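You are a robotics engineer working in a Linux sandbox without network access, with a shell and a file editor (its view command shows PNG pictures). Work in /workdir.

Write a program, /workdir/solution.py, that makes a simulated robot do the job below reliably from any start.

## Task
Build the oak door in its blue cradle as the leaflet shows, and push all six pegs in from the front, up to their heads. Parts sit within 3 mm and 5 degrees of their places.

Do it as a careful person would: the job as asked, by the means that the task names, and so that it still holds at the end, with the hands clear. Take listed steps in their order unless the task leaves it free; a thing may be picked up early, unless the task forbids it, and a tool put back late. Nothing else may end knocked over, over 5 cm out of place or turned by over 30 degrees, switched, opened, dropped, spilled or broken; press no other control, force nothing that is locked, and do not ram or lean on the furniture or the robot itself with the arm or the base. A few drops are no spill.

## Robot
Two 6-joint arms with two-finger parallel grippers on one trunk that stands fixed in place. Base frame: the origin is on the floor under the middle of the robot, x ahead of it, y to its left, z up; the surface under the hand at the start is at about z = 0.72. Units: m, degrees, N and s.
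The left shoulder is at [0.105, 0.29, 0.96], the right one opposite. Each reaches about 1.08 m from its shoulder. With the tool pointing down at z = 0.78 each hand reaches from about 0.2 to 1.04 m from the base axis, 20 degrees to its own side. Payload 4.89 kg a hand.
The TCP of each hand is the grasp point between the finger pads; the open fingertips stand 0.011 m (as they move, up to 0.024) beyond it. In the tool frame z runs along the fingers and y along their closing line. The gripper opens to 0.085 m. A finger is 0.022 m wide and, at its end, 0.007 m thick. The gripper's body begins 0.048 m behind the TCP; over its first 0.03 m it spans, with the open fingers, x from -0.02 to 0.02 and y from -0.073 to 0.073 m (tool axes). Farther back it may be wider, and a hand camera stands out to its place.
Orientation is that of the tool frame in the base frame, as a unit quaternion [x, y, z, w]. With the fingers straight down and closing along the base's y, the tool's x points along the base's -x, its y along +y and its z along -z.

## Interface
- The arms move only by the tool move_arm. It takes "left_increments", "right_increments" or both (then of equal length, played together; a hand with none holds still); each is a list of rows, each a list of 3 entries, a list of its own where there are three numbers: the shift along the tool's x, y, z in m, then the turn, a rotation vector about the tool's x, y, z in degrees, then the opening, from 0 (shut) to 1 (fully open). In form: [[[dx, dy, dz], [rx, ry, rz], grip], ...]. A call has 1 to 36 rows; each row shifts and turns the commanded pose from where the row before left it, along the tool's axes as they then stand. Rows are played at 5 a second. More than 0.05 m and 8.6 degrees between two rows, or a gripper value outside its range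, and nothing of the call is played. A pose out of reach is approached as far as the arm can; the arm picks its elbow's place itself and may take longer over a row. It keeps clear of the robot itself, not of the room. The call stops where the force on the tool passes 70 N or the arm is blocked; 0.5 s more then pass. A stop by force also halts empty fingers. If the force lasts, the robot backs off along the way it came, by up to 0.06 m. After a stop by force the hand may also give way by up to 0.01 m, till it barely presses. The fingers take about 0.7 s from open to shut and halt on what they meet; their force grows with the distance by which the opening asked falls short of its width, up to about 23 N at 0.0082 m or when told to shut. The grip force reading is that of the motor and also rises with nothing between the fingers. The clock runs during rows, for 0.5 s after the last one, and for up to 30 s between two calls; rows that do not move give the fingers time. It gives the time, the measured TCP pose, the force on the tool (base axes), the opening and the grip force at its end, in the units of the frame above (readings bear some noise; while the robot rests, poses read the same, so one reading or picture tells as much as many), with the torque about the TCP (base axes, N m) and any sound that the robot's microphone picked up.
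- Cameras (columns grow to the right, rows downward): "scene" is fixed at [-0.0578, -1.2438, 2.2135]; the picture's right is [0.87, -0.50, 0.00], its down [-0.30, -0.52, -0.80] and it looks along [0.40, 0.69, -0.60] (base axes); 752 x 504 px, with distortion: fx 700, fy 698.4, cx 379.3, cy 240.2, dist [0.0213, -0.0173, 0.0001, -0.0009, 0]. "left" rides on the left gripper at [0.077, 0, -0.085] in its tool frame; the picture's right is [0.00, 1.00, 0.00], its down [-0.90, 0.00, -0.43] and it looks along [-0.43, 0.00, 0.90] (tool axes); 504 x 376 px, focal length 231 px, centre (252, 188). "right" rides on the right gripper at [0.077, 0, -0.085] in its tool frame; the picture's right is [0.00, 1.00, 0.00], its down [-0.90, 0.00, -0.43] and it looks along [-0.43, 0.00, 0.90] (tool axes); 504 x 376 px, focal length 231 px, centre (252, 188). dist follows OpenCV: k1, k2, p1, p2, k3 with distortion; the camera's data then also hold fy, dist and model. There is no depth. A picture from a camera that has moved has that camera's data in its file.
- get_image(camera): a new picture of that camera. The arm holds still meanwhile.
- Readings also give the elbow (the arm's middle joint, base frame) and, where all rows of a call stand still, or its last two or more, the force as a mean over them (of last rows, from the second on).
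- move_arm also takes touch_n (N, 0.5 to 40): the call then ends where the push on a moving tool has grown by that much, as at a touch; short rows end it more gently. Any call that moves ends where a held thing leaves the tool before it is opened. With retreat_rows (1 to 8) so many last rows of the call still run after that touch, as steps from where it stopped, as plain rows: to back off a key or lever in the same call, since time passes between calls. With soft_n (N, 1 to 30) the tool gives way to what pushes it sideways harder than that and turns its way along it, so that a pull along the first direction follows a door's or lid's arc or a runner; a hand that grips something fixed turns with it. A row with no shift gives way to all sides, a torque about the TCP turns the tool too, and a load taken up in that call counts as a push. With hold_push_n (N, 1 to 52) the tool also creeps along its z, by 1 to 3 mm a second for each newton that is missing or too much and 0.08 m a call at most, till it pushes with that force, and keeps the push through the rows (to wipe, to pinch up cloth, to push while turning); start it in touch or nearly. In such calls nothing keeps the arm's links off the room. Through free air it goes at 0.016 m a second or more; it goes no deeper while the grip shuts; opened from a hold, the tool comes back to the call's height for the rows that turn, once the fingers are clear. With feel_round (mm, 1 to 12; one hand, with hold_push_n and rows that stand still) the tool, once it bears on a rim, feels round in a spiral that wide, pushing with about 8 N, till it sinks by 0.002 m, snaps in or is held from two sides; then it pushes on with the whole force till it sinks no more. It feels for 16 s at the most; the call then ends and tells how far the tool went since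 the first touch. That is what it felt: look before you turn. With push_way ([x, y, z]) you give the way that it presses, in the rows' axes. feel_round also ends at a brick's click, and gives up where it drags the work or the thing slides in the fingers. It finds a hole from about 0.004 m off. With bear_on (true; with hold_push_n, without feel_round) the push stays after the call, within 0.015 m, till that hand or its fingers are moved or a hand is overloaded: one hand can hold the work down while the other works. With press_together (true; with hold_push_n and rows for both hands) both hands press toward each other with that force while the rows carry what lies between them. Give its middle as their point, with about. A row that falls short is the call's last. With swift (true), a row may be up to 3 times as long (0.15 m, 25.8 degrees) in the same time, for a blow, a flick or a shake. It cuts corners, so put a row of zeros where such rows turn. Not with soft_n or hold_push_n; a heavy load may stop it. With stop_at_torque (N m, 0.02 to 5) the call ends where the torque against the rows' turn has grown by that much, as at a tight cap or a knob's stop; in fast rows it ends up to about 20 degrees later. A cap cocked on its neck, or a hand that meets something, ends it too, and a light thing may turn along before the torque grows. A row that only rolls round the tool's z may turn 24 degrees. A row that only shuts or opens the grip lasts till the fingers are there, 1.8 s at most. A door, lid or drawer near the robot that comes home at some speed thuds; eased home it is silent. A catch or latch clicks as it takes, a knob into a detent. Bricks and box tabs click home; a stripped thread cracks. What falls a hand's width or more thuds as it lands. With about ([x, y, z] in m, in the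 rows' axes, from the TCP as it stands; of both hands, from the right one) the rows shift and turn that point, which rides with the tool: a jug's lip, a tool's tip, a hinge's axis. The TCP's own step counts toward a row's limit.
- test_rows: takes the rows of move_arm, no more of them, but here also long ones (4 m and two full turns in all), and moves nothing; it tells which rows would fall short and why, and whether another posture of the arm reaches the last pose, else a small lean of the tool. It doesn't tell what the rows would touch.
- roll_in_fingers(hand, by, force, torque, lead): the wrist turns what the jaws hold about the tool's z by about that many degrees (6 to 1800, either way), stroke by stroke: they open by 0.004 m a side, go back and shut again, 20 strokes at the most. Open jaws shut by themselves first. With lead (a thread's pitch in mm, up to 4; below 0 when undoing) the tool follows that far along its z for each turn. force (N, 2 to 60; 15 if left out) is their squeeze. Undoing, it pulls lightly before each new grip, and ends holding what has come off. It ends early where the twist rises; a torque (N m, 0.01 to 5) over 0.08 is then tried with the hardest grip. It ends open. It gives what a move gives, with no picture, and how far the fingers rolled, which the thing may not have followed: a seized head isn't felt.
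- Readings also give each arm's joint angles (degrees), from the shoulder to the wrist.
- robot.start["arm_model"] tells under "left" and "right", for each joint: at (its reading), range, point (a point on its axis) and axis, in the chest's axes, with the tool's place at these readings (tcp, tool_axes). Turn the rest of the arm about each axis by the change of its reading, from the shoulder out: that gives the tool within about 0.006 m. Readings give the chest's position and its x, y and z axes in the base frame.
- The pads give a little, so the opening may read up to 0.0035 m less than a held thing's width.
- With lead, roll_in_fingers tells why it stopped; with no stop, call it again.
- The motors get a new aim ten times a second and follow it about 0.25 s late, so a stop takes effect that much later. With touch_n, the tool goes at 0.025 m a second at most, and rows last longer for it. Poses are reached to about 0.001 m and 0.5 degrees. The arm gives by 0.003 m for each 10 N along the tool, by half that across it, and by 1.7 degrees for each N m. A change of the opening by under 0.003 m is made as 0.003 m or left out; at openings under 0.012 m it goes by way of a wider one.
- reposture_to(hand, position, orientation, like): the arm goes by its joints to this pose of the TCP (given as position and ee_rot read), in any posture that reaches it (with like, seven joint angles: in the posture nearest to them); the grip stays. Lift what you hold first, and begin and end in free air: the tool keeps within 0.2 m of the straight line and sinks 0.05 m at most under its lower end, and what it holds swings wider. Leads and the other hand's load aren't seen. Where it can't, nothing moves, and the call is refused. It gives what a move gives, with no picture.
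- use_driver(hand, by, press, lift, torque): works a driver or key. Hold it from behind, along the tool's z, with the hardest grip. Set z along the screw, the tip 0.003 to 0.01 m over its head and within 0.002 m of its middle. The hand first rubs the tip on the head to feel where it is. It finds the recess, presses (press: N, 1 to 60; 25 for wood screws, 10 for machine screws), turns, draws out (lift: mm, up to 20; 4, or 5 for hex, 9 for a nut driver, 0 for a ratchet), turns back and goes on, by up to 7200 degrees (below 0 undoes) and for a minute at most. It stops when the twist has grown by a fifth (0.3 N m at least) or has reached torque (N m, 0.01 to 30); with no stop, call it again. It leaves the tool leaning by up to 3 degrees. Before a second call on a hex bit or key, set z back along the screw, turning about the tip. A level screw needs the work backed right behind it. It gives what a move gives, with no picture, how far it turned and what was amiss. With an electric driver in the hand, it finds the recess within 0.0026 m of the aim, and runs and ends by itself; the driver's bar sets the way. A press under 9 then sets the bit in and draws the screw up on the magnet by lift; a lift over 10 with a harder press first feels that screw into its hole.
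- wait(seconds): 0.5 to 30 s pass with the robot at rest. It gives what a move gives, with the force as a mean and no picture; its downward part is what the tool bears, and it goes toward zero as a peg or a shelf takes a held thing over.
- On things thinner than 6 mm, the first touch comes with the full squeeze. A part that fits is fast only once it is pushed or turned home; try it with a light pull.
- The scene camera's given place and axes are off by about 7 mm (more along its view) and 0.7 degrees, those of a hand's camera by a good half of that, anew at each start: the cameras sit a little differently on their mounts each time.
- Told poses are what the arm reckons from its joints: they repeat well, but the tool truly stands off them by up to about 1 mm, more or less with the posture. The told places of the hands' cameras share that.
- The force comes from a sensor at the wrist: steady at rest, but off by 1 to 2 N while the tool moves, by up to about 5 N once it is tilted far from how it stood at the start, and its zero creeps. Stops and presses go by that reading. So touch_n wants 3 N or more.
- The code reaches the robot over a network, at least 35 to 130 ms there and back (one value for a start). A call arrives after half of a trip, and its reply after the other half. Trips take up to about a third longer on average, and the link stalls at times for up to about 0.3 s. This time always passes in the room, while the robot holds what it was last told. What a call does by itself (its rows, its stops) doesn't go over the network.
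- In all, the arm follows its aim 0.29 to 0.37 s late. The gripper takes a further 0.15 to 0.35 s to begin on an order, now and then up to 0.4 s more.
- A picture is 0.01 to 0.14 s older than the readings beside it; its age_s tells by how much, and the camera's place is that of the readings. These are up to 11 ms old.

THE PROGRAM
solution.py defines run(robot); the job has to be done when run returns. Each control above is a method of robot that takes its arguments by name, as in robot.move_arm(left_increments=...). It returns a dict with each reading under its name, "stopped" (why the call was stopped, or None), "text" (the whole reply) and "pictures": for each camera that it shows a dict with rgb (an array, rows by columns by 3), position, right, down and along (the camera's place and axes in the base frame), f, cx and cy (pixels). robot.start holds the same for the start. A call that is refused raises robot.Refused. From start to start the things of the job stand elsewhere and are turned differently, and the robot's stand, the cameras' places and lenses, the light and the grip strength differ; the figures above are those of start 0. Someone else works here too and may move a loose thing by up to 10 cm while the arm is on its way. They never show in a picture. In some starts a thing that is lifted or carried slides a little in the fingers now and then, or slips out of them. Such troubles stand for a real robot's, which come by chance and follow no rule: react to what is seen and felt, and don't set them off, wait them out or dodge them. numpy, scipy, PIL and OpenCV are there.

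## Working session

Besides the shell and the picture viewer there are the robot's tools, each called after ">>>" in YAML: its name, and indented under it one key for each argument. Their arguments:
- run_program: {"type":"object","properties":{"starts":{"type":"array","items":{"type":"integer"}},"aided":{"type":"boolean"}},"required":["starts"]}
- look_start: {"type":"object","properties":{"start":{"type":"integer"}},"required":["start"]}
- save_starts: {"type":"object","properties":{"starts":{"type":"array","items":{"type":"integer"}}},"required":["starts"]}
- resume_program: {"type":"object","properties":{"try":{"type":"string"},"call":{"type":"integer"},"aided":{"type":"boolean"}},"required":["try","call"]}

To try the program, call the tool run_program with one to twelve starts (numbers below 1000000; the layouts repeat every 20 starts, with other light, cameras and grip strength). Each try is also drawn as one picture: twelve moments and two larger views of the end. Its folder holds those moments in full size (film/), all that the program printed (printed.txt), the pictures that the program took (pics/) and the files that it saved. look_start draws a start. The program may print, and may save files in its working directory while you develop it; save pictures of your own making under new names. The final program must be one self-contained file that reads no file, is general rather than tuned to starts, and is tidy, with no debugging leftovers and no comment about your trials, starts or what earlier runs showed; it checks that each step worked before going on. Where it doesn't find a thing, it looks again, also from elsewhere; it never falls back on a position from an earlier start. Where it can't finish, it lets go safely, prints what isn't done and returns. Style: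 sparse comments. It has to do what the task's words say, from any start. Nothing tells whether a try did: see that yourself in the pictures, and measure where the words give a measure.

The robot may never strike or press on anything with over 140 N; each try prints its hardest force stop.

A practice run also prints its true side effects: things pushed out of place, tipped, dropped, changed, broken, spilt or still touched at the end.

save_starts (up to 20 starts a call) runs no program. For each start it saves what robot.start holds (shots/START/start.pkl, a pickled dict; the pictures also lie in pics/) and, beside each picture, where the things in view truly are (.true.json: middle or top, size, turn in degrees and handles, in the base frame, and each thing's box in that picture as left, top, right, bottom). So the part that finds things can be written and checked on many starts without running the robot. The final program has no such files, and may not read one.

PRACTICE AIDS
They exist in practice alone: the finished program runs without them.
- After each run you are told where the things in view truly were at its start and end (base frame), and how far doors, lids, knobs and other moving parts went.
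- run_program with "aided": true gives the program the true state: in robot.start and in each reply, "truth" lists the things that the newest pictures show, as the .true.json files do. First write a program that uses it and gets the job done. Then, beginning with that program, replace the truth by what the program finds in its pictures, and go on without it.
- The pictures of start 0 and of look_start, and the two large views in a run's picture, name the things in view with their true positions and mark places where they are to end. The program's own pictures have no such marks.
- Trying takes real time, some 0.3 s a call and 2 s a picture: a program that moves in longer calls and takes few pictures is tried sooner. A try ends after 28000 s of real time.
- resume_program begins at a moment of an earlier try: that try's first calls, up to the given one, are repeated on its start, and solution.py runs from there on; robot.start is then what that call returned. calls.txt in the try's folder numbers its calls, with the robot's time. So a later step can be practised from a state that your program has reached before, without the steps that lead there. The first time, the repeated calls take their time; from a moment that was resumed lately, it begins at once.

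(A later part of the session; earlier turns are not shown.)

View /workdir/v/sc0.png

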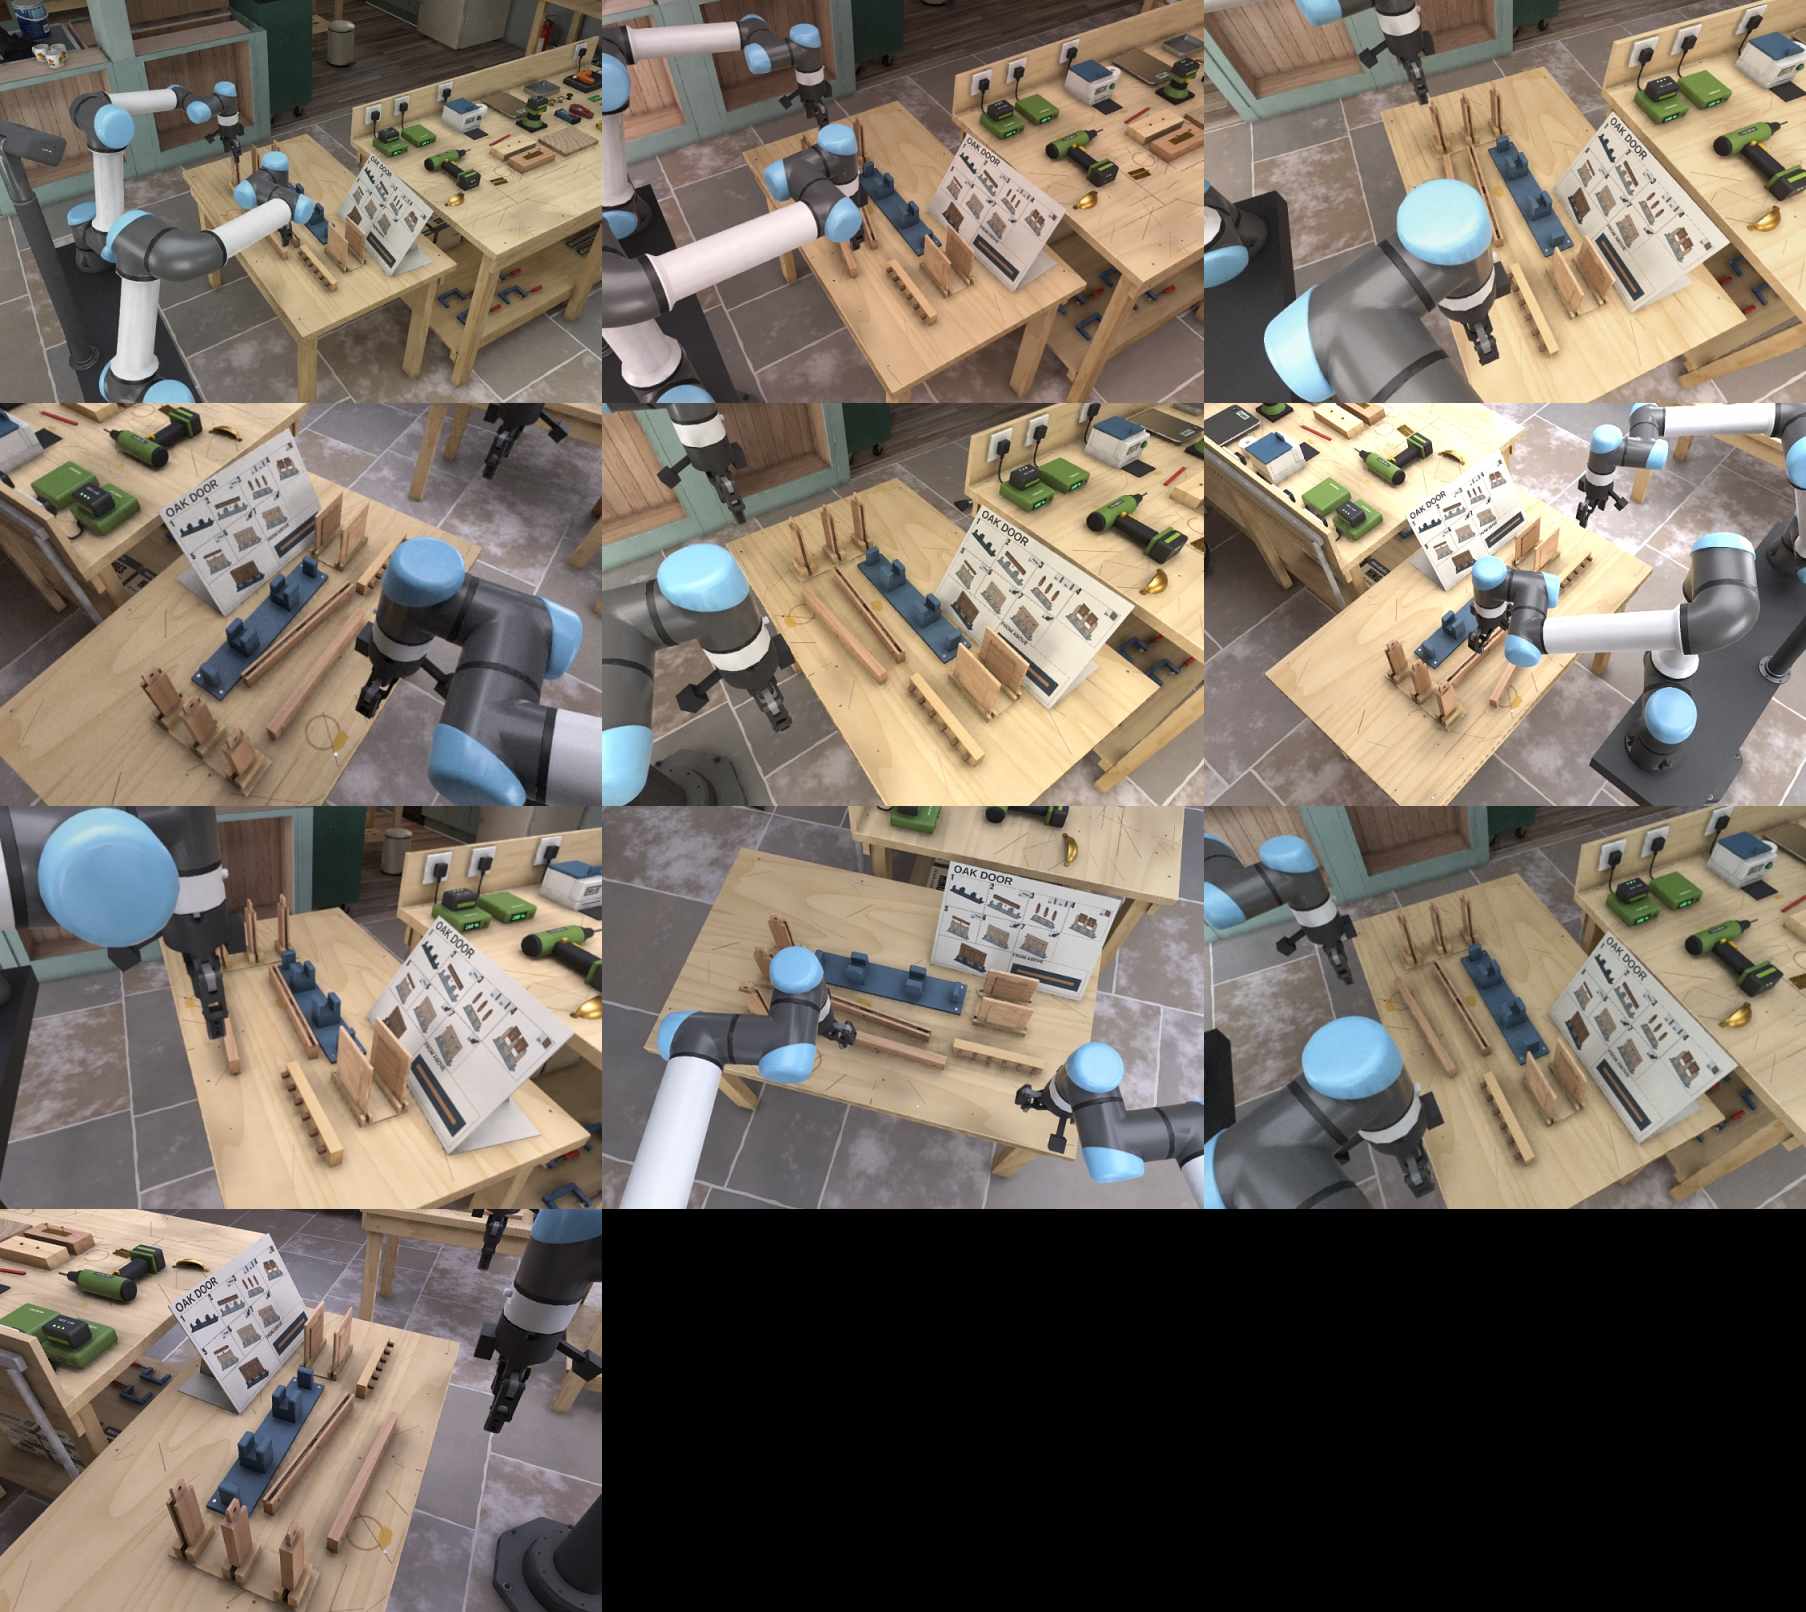

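View /workdir/v/sc1.png

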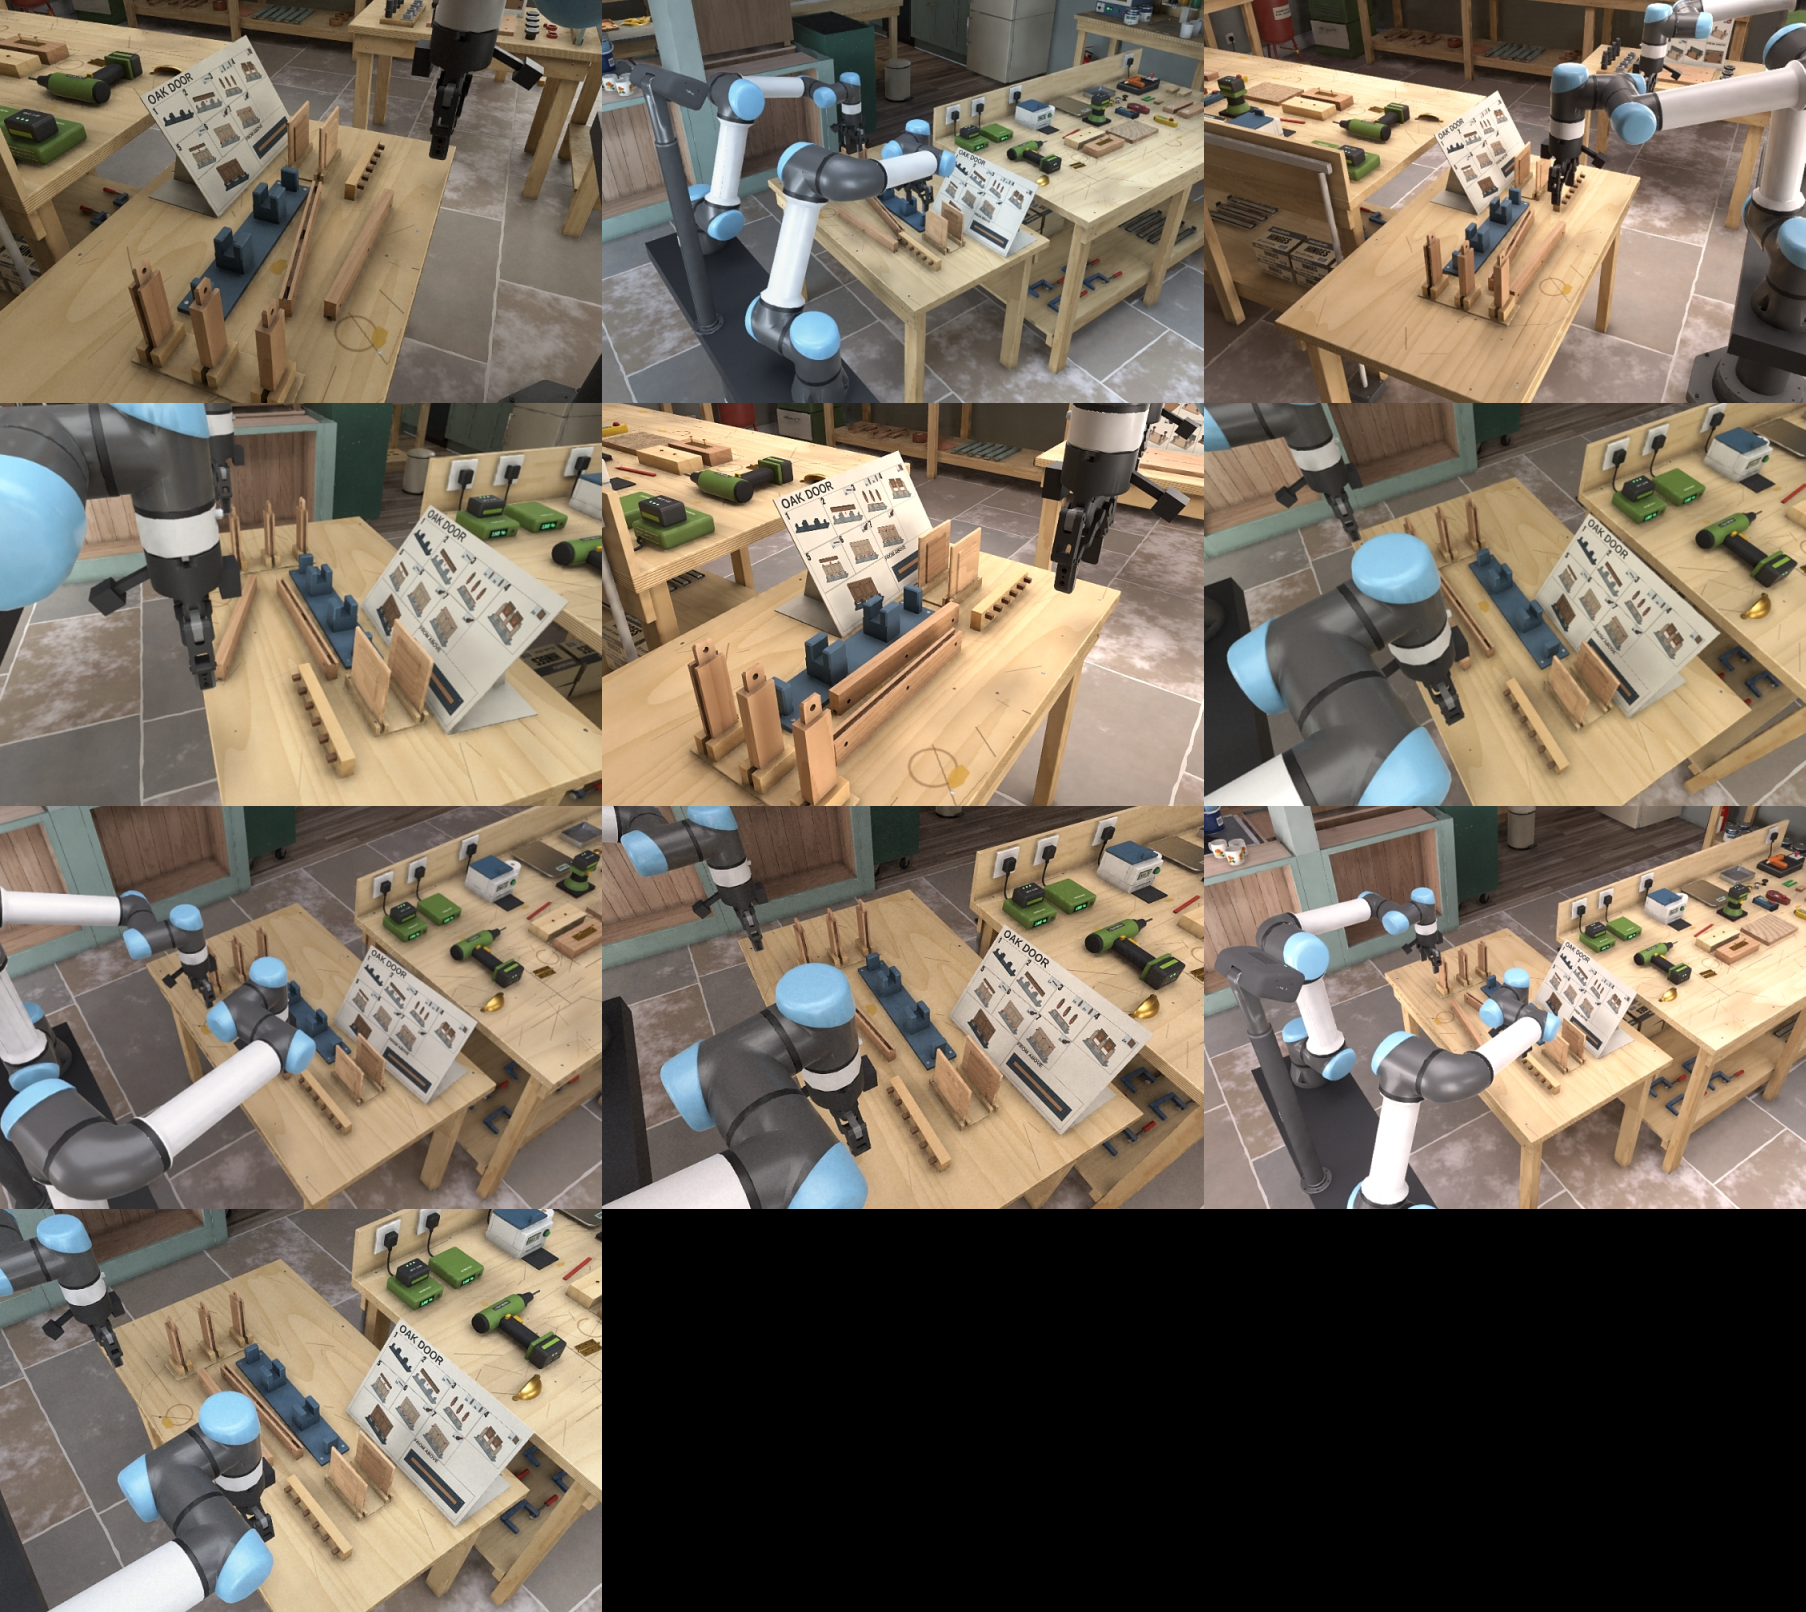

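```bash
mkdir -p /workdir/dev; cd /workdir; cat > dev/base0.py <<'EOF'
import numpy as np, cv2, pickle
from scipy.spatial.transform import Rotation as Rot

DOWN = np.array([[-1.,0,0],[0,1,0],[0,0,-1]])
CAM_P = np.array([0.077,0,-0.085])
def rz(a): return Rot.from_euler('z',a,degrees=True).as_matrix()
def ry(a): return Rot.from_euler('y',a,degrees=True).as_matrix()
def rx(a): return Rot.from_euler('x',a,degrees=True).as_matrix()
def tool(yaw=0,pitch=0,roll=0):
    return rz(yaw)@ry(-pitch)@DOWN@rz(roll)

class Arm:
    def __init__(s, robot, side):
        s.robot=robot; s.side=side; s.take(robot.start); s.grip=min(1.0,s.width/0.085)
    def take(s,r):
        s.last=r
        s.p=np.array(r[s.side+'_position']); s.R=Rot.from_quat(r[s.side+'_ee_rot']).as_matrix()
        s.f=np.array(r[s.side+'_contact_force']); s.width=r[s.side+'_gripper_width']
        s.q=r[s.side+'_joint angles']
    def rows(s,p,R,grip,step=0.04,turn=7):
        rv=Rot.from_matrix(s.R.T@R).as_rotvec(degrees=True)
        n=max(1,int(np.ceil(max(np.linalg.norm(p-s.p)/step,np.linalg.norm(rv)/turn))))
        out=[];Rc=s.R
        for i in range(n):
            out.append([list(map(float,Rc.T@(p-s.p)/n)),list(map(float,rv/n)),float(grip)])
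            Rc=Rc@Rot.from_rotvec(rv/n,degrees=True).as_matrix()
        return out
    def go(s,p=None,R=None,grip=None,step=0.04,turn=7,**kw):
        p=s.p if p is None else np.array(p,float); R=s.R if R is None else R
        if grip is not None: s.grip=grip
        rows=s.rows(p,R,s.grip,step,turn)
        for i in range(0,len(rows),36):
            r=s.robot.move_arm(**{s.side+'_increments':rows[i:i+36]},**kw); s.take(r)
            if r['stopped']: break
        print(s.side,'go',np.round(p,4),'err',np.round((s.p-p)*1000,1),np.round(Rot.from_matrix(s.R@R.T).as_rotvec(degrees=True),2),'f',s.f,'q',s.q,r['stopped'],list(r.get('pictures',{})))
        return r
    def cam_to(s,c,R,**kw):
        return s.go(np.array(c)-R@CAM_P,R,**kw)
    def shot(s,name):
        r=s.robot.get_image(camera=s.side)
        pic=r['pictures'][s.side]
        SH[name]=dict(pic=pic,p=s.p,R=s.R,truth=r.get('truth'))
        return pic
SH={}
EOF
cat dev/base0.py > solution.py; cat >> solution.py <<'EOF'
def run(robot):
    L=Arm(robot,'left'); R=Arm(robot,'right')
    print(robot.start.get('truth'))
    print([m for m in dir(robot) if not m.startswith('_')])
    r=R.go([0.7,0.0,1.1],tool(0,35))
    print(r['text']); print(r.keys())
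    for i,y in enumerate([0.15,0.03,-0.09]):
        R.cam_to([0.93,y,1.02],tool(0,45)); R.shot(f'leaf{i}')
    for i,y in enumerate([-0.12,-0.02,0.08,0.18]):
        R.cam_to([1.0,y,1.0],tool(0,45)); R.shot(f'leafc{i}')
    R.cam_to([0.93,0.18,1.0],tool(0,30)); R.shot('leafd')
    R.go([0.6,-0.2,1.1],tool(0,0))
    r=robot.get_image(camera='scene'); print(r['text'])
    L.cam_to([0.8,0.34,1.1],tool(0,10)); L.shot('cr0')
    L.cam_to([0.85,0.34,1.02],tool(0,0)); L.shot('cr1')
    L.cam_to([0.85,0.24,0.98],tool(0,0)); L.shot('cr2')
    L.cam_to([0.85,0.44,0.98],tool(0,0)); L.shot('cr3')
    L.cam_to([0.72,0.34,0.93],tool(0,40)); L.shot('cr4')
    pickle.dump(SH,open('shots_a.pkl','wb'))
EOF
```

```text
(no output)
```

>>> run_program:
  starts: [0]
  aided: true

```text
start 0: the program ran to its end; ended at 27 s after 29 calls; force stops 0; side effects: none; picture: runs/002_start0/film.png
truly, at the start (base frame, m): grooved door stile middle [0.76, 0.354, 0.742], turned -92.0 degrees; grooved door stile middle [0.683, 0.317, 0.742], turned -91.0 degrees; end door rail middle [0.71, 0.64, 0.823], turned -90.0 degrees; centre door rail middle [0.91, 0.64, 0.823], turned -90.0 degrees; end door rail middle [0.81, 0.64, 0.823], turned -90.0 degrees; raised door panel middle [0.84, 0.03, 0.798], turned -90.0 degrees; raised door panel middle [0.92, 0.03, 0.798], turned -90.0 degrees; square headed peg middle [0.741, 0.115, 0.753], turned -90.0 degrees; square headed peg middle [0.741, 0.077, 0.753], turned -90.0 degrees; square headed peg middle [0.741, 0.039, 0.753], turned -90.0 degrees; square headed peg middle [0.741, 0.001, 0.753], turned -90.0 degrees; square headed peg middle [0.741, -0.037, 0.753], turned -90.0 degrees; square headed peg middle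 [0.741, -0.075, 0.753], turned -90.0 degrees
truly, at the end (base frame, m): grooved door stile middle [0.76, 0.354, 0.742], turned -92.0 degrees; grooved door stile middle [0.683, 0.317, 0.742], turned -91.0 degrees; centre door rail middle [0.91, 0.64, 0.823], turned -90.0 degrees; end door rail middle [0.81, 0.64, 0.823], turned -90.0 degrees; raised door panel middle [0.84, 0.03, 0.798], turned -90.0 degrees; raised door panel middle [0.92, 0.03, 0.798], turned -90.0 degrees; square headed peg middle [0.741, 0.115, 0.753], turned -90.0 degrees; square headed peg middle [0.741, 0.077, 0.753], turned -90.0 degrees; square headed peg middle [0.741, 0.039, 0.753], turned -90.0 degrees; square headed peg middle [0.741, 0.001, 0.753], turned -90.0 degrees; square headed peg middle [0.741, -0.037, 0.753], turned -90.0 degrees; square headed peg middle [0.741, -0.075, 0.753], turned -90.0 degrees; door leaflet middle [1.078, 0.059, 0.853], turned -95.0 degrees
.0, 1.0, 0.0], [0.0, 0.0, 1.0]]
dict_keys(['stopped', 'text', 'clock', 'left_position', 'left_ee_rot', 'left_contact_force', 'left_wrist_torque', 'left_gripper_width', 'left_grip_force', 'left_joint angles', 'left_elbow', 'right_position', 'right_ee_rot', 'right_contact_force', 'right_wrist_torque', 'right_gripper_width', 'right_grip_force', 'right_joint angles', 'right_elbow', "right joints allow a turn about the tool's z of", 'chest position', 'chest axes', 'truth', 'pictures'])
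right go [1.0446 0.15   1.0143] err [-112.9  -49.3   26.8] [0.11 3.31 0.04] f [ 1.5  1.7 -2.3] q [27.5, 74.9, 0.0, 1.9, 115.1, 107.8, 21.2] None []
right go [1.0446 0.03   1.0143] err [-105.2   63.9   24.4] [ 0.26  2.55 -0.02] f [ 1.3  2.2 -2.5] q [26.9, 75.0, 0.0, 2.6, 116.8, 107.6, 20.7] None []
right go [ 1.0446 -0.09    1.0143] err [0.1 0.1 0.1] [0.12 0.33 0.3 ] f [ 1.8  2.7 -2.3] q [13.2, 72.5, 0.0, 13.2, 129.7, 99.0, 9.4] None []
right go [ 1.1146 -0.12    0.9943] err [-61.6  25.4  17.9] [0.12 0.23 0.3 ] f [ 1.7  2.4 -2.5] q [12.8, 78.0, 0.0, 2.3, 124.5, 98.8, 9.1] None []
right go [ 1.1146 -0.02    0.9943] err [-61.4 -73.7  16.7] [0.17 0.08 0.19] f [ 1.8  2.2 -2.1] q [12.9, 78.7, 0.0, 1.1, 124.0, 98.8, 9.1] None []
right go [1.1146 0.08   0.9943] err [ -61.8 -172.2   17. ] [0.17 0.08 0.19] f [ 1.9  2.  -2.8] q [13.0, 78.7, 0.0, 1.1, 124.0, 98.9, 9.2] None []
right go [1.1146 0.18   0.9943] err [ -62.  -270.3   17. ] [-0.19 -0.28  0.17] f [ 1.5  2.7 -2.9] q [13.2, 78.5, 0.0, 1.8, 124.9, 99.3, 9.1] None []
right go [1.0392 0.18   0.9649] err [  11.9 -266.8   45.4] [ -0.17 -15.28   0.19] f [ 1.9  2.4 -3. ] q [13.4, 78.3, 0.0, 2.3, 125.0, 99.5, 9.3] None []
right go [ 0.6 -0.2  1.1] err [ 0.5 -2.5  0.7] [ 0.46 -0.23  0.11] f [-0.3 -0.3  0.5] q [8.5, 10.2, 0.0, 85.1, 95.6, 89.7, 8.4] None []
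taken
left go [0.8906 0.34   1.0297] err [ 0.2 -0.2  0. ] [0.1  0.13 0.12] f [0.3 0.3 0.1] q [-3.9, 43.4, 0.0, 49.2, 102.4, 89.5, -3.7] None []
left go [0.927 0.34  0.935] err [-0.3  0.2  0.5] [-0.34  0.   -0.23] f [-0.2 -0.2 -0.2] q [-3.7, 60.0, 0.0, 29.3, 89.3, 89.7, -3.9] None []
left go [0.927 0.24  0.895] err [ 0.6  0.  -0.3] [ 0.11 -0.34 -0.11] f [0.4 0.5 0.1] q [3.0, 64.2, 0.0, 27.1, 91.5, 90.1, 2.9] None []
left go [0.927 0.44  0.895] err [-1.  -0.5 -0.4] [0.11 0.   0.11] f [ 0.5  0.3 -0.4] q [-10.2, 59.4, 0.0, 36.4, 95.8, 90.1, -10.0] None []
left go [0.8336 0.34   0.9144] err [0.5 0.1 0.5] [-0.05  0.27  0.47] f [ 1.4 -0.5  0.3] q [-4.9, 35.6, 0.0, 97.6, 172.8, 87.1, -3.5] None []
```

```bash
cd /workdir; ls runs/* runs/002_start0/pics; head -c 3500 runs/002_start0/printed.txt | tail -c 1800; cat runs/002_start0/calls.txt | cut -c1-150 | head -40
```

```text
runs/002_start0:
calls.txt
film
film.png
pics
printed.txt
shots_a.pkl
solution.py

runs/002_start0/pics:
000_left.json
000_left.png
000_right.json
000_right.png
000_scene.json
000_scene.png
003_right.json
003_right.png
006_right.json
006_right.png
008_right.json
008_right.png
010_right.json
010_right.png
012_right.json
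012_right.png
015_right.json
015_right.png
017_right.json
017_right.png
019_right.json
019_right.png
022_scene.json
022_scene.png
024_left.json
024_left.png
026_left.json
026_left.png
029_left.json
029_left.png
031_left.json
031_left.png
033_left.json
033_left.png
.039, 0.01], 'yaw': -90.0, 'tilt': 4, 'foot_top_z': [0.746, 0.759]}, {'name': 'square headed peg', 'centre': [0.741, -0.075, 0.753], 'size': [0.01, 0.039, 0.01], 'yaw': -90.0, 'tilt': 4, 'foot_top_z': [0.746, 0.759]}]
['Refused', 'start']
right go [0.7 0.  1.1] err [-0.4  0.2 -0.3] [ 0.   -0.02  0.  ] f [ 1.2  1.3 -2.2] q [28.2, 24.5, 0.0, 80.5, 136.7, 105.7, 23.7] None []
clock: 2.1
left_position: [0.6322, 0.4767, 1.024]
left_ee_rot: [0.0, 1.0, 0.0, 0.0]
left_contact_force: [0.7, -0.1, 0.6]
left_wrist_torque: [0.0, 0.1, 0.01]
left_gripper_width: 0.0851
left_grip_force: 0.0
left_joint angles: [-19.1, 11.3, 0.0, 95.0, 106.3, 90.0, -19.1]
left_elbow: [0.1409, 0.4409, 1.377]
right_position: [0.6996, 0.0002, 1.0997]
right_ee_rot: [0.0, 0.954, 0.0, 0.301]
right_contact_force: [1.2, 1.3, -2.2]
right_wrist_torque: [-0.17, -0.03, -0.12]
right_gripper_width: 0.0851
right_grip_force: 0.1
right_joint angles: [28.2, 24.5, 0.0, 80.5, 136.7, 105.7, 23.7]
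right_elbow: [0.2121, -0.3311, 1.3469]
right joints allow a turn about the tool's z of: [150.0, -190.0]
chest position: [-0.0001, 0.0001, 0.9599]
chest axes: [[1.0, 0.0, 0.0], [0.0, 1.0, 0.0], [0.0, 0.0, 1.0]]
dict_keys(['stopped', 'text', 'clock', 'left_position', 'left_ee_rot', 'left_contact_force', 'left_wrist_torque', 'left_gripper_width', 'left_grip_force', 'left_joint angles', 'left_elbow', 'right_position', 'right_ee_rot', 'right_contact_force', 'right_wrist_torque', 'right_gripper_width', 'right_grip_force', 'right_joint angles', 'right_elbow', "right joints allow a turn about the tool's z of", 'chest position', 'chest axes', 'truth', 'pictures'])
right go [1.0446 0.15   1.0143] err [-112.9  -49.3   26.8] [0.11 3.31 0.04] f [ 1.5  1.7 -2.3] q [27.5, 74.9, 0.0, 1.9, 115.1, 107.8, 21.2] None []
right go [1.0446 0.03   1.0143] e1 2.1 s move_arm
2 4.4 s move_arm
3 4.5 s get_image
4 5.5 s move_arm
5 5.6 s get_image
6 7.6 s move_arm
7 7.7 s get_image
8 8.9 s move_arm
9 9.0 s get_image
10 10.0 s move_arm
11 10.1 s get_image
12 11.1 s move_arm
13 11.2 s get_image
14 12.2 s move_arm
15 12.3 s get_image
16 13.3 s move_arm
17 13.3 s get_image
18 16.7 s move_arm
19 16.8 s get_image
20 19.4 s move_arm
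21 19.5 s get_image
22 21.0 s move_arm
23 21.1 s get_image
24 22.6 s move_arm
25 22.7 s get_image
26 24.7 s move_arm
27 24.8 s get_image
28 26.8 s move_arm
29 26.9 s get_image
```

```bash
cd /workdir; python3 -c "
import cv2,numpy as np
d='runs/002_start0/pics/'
ims=[cv2.resize(cv2.rotate(cv2.imread(d+n),cv2.ROTATE_180),None,fx=1.8,fy=1.8,interpolation=cv2.INTER_CUBIC) for n in ['003_right.png','006_right.png','008_right.png','010_right.png']]
cv2.imwrite('v/a.png',np.vstack([np.hstack(ims[:2]),np.hstack(ims[2:])]))
ims=[cv2.resize(cv2.rotate(cv2.imread(d+n),cv2.ROTATE_180),None,fx=1.8,fy=1.8,interpolation=cv2.INTER_CUBIC) for n in ['024_left.png','026_left.png','029_left.png','033_left.png']]
cv2.imwrite('v/b.png',np.vstack([np.hstack(ims[:2]),np.hstack(ims[2:])]))
"
```

```text
(no output)
```

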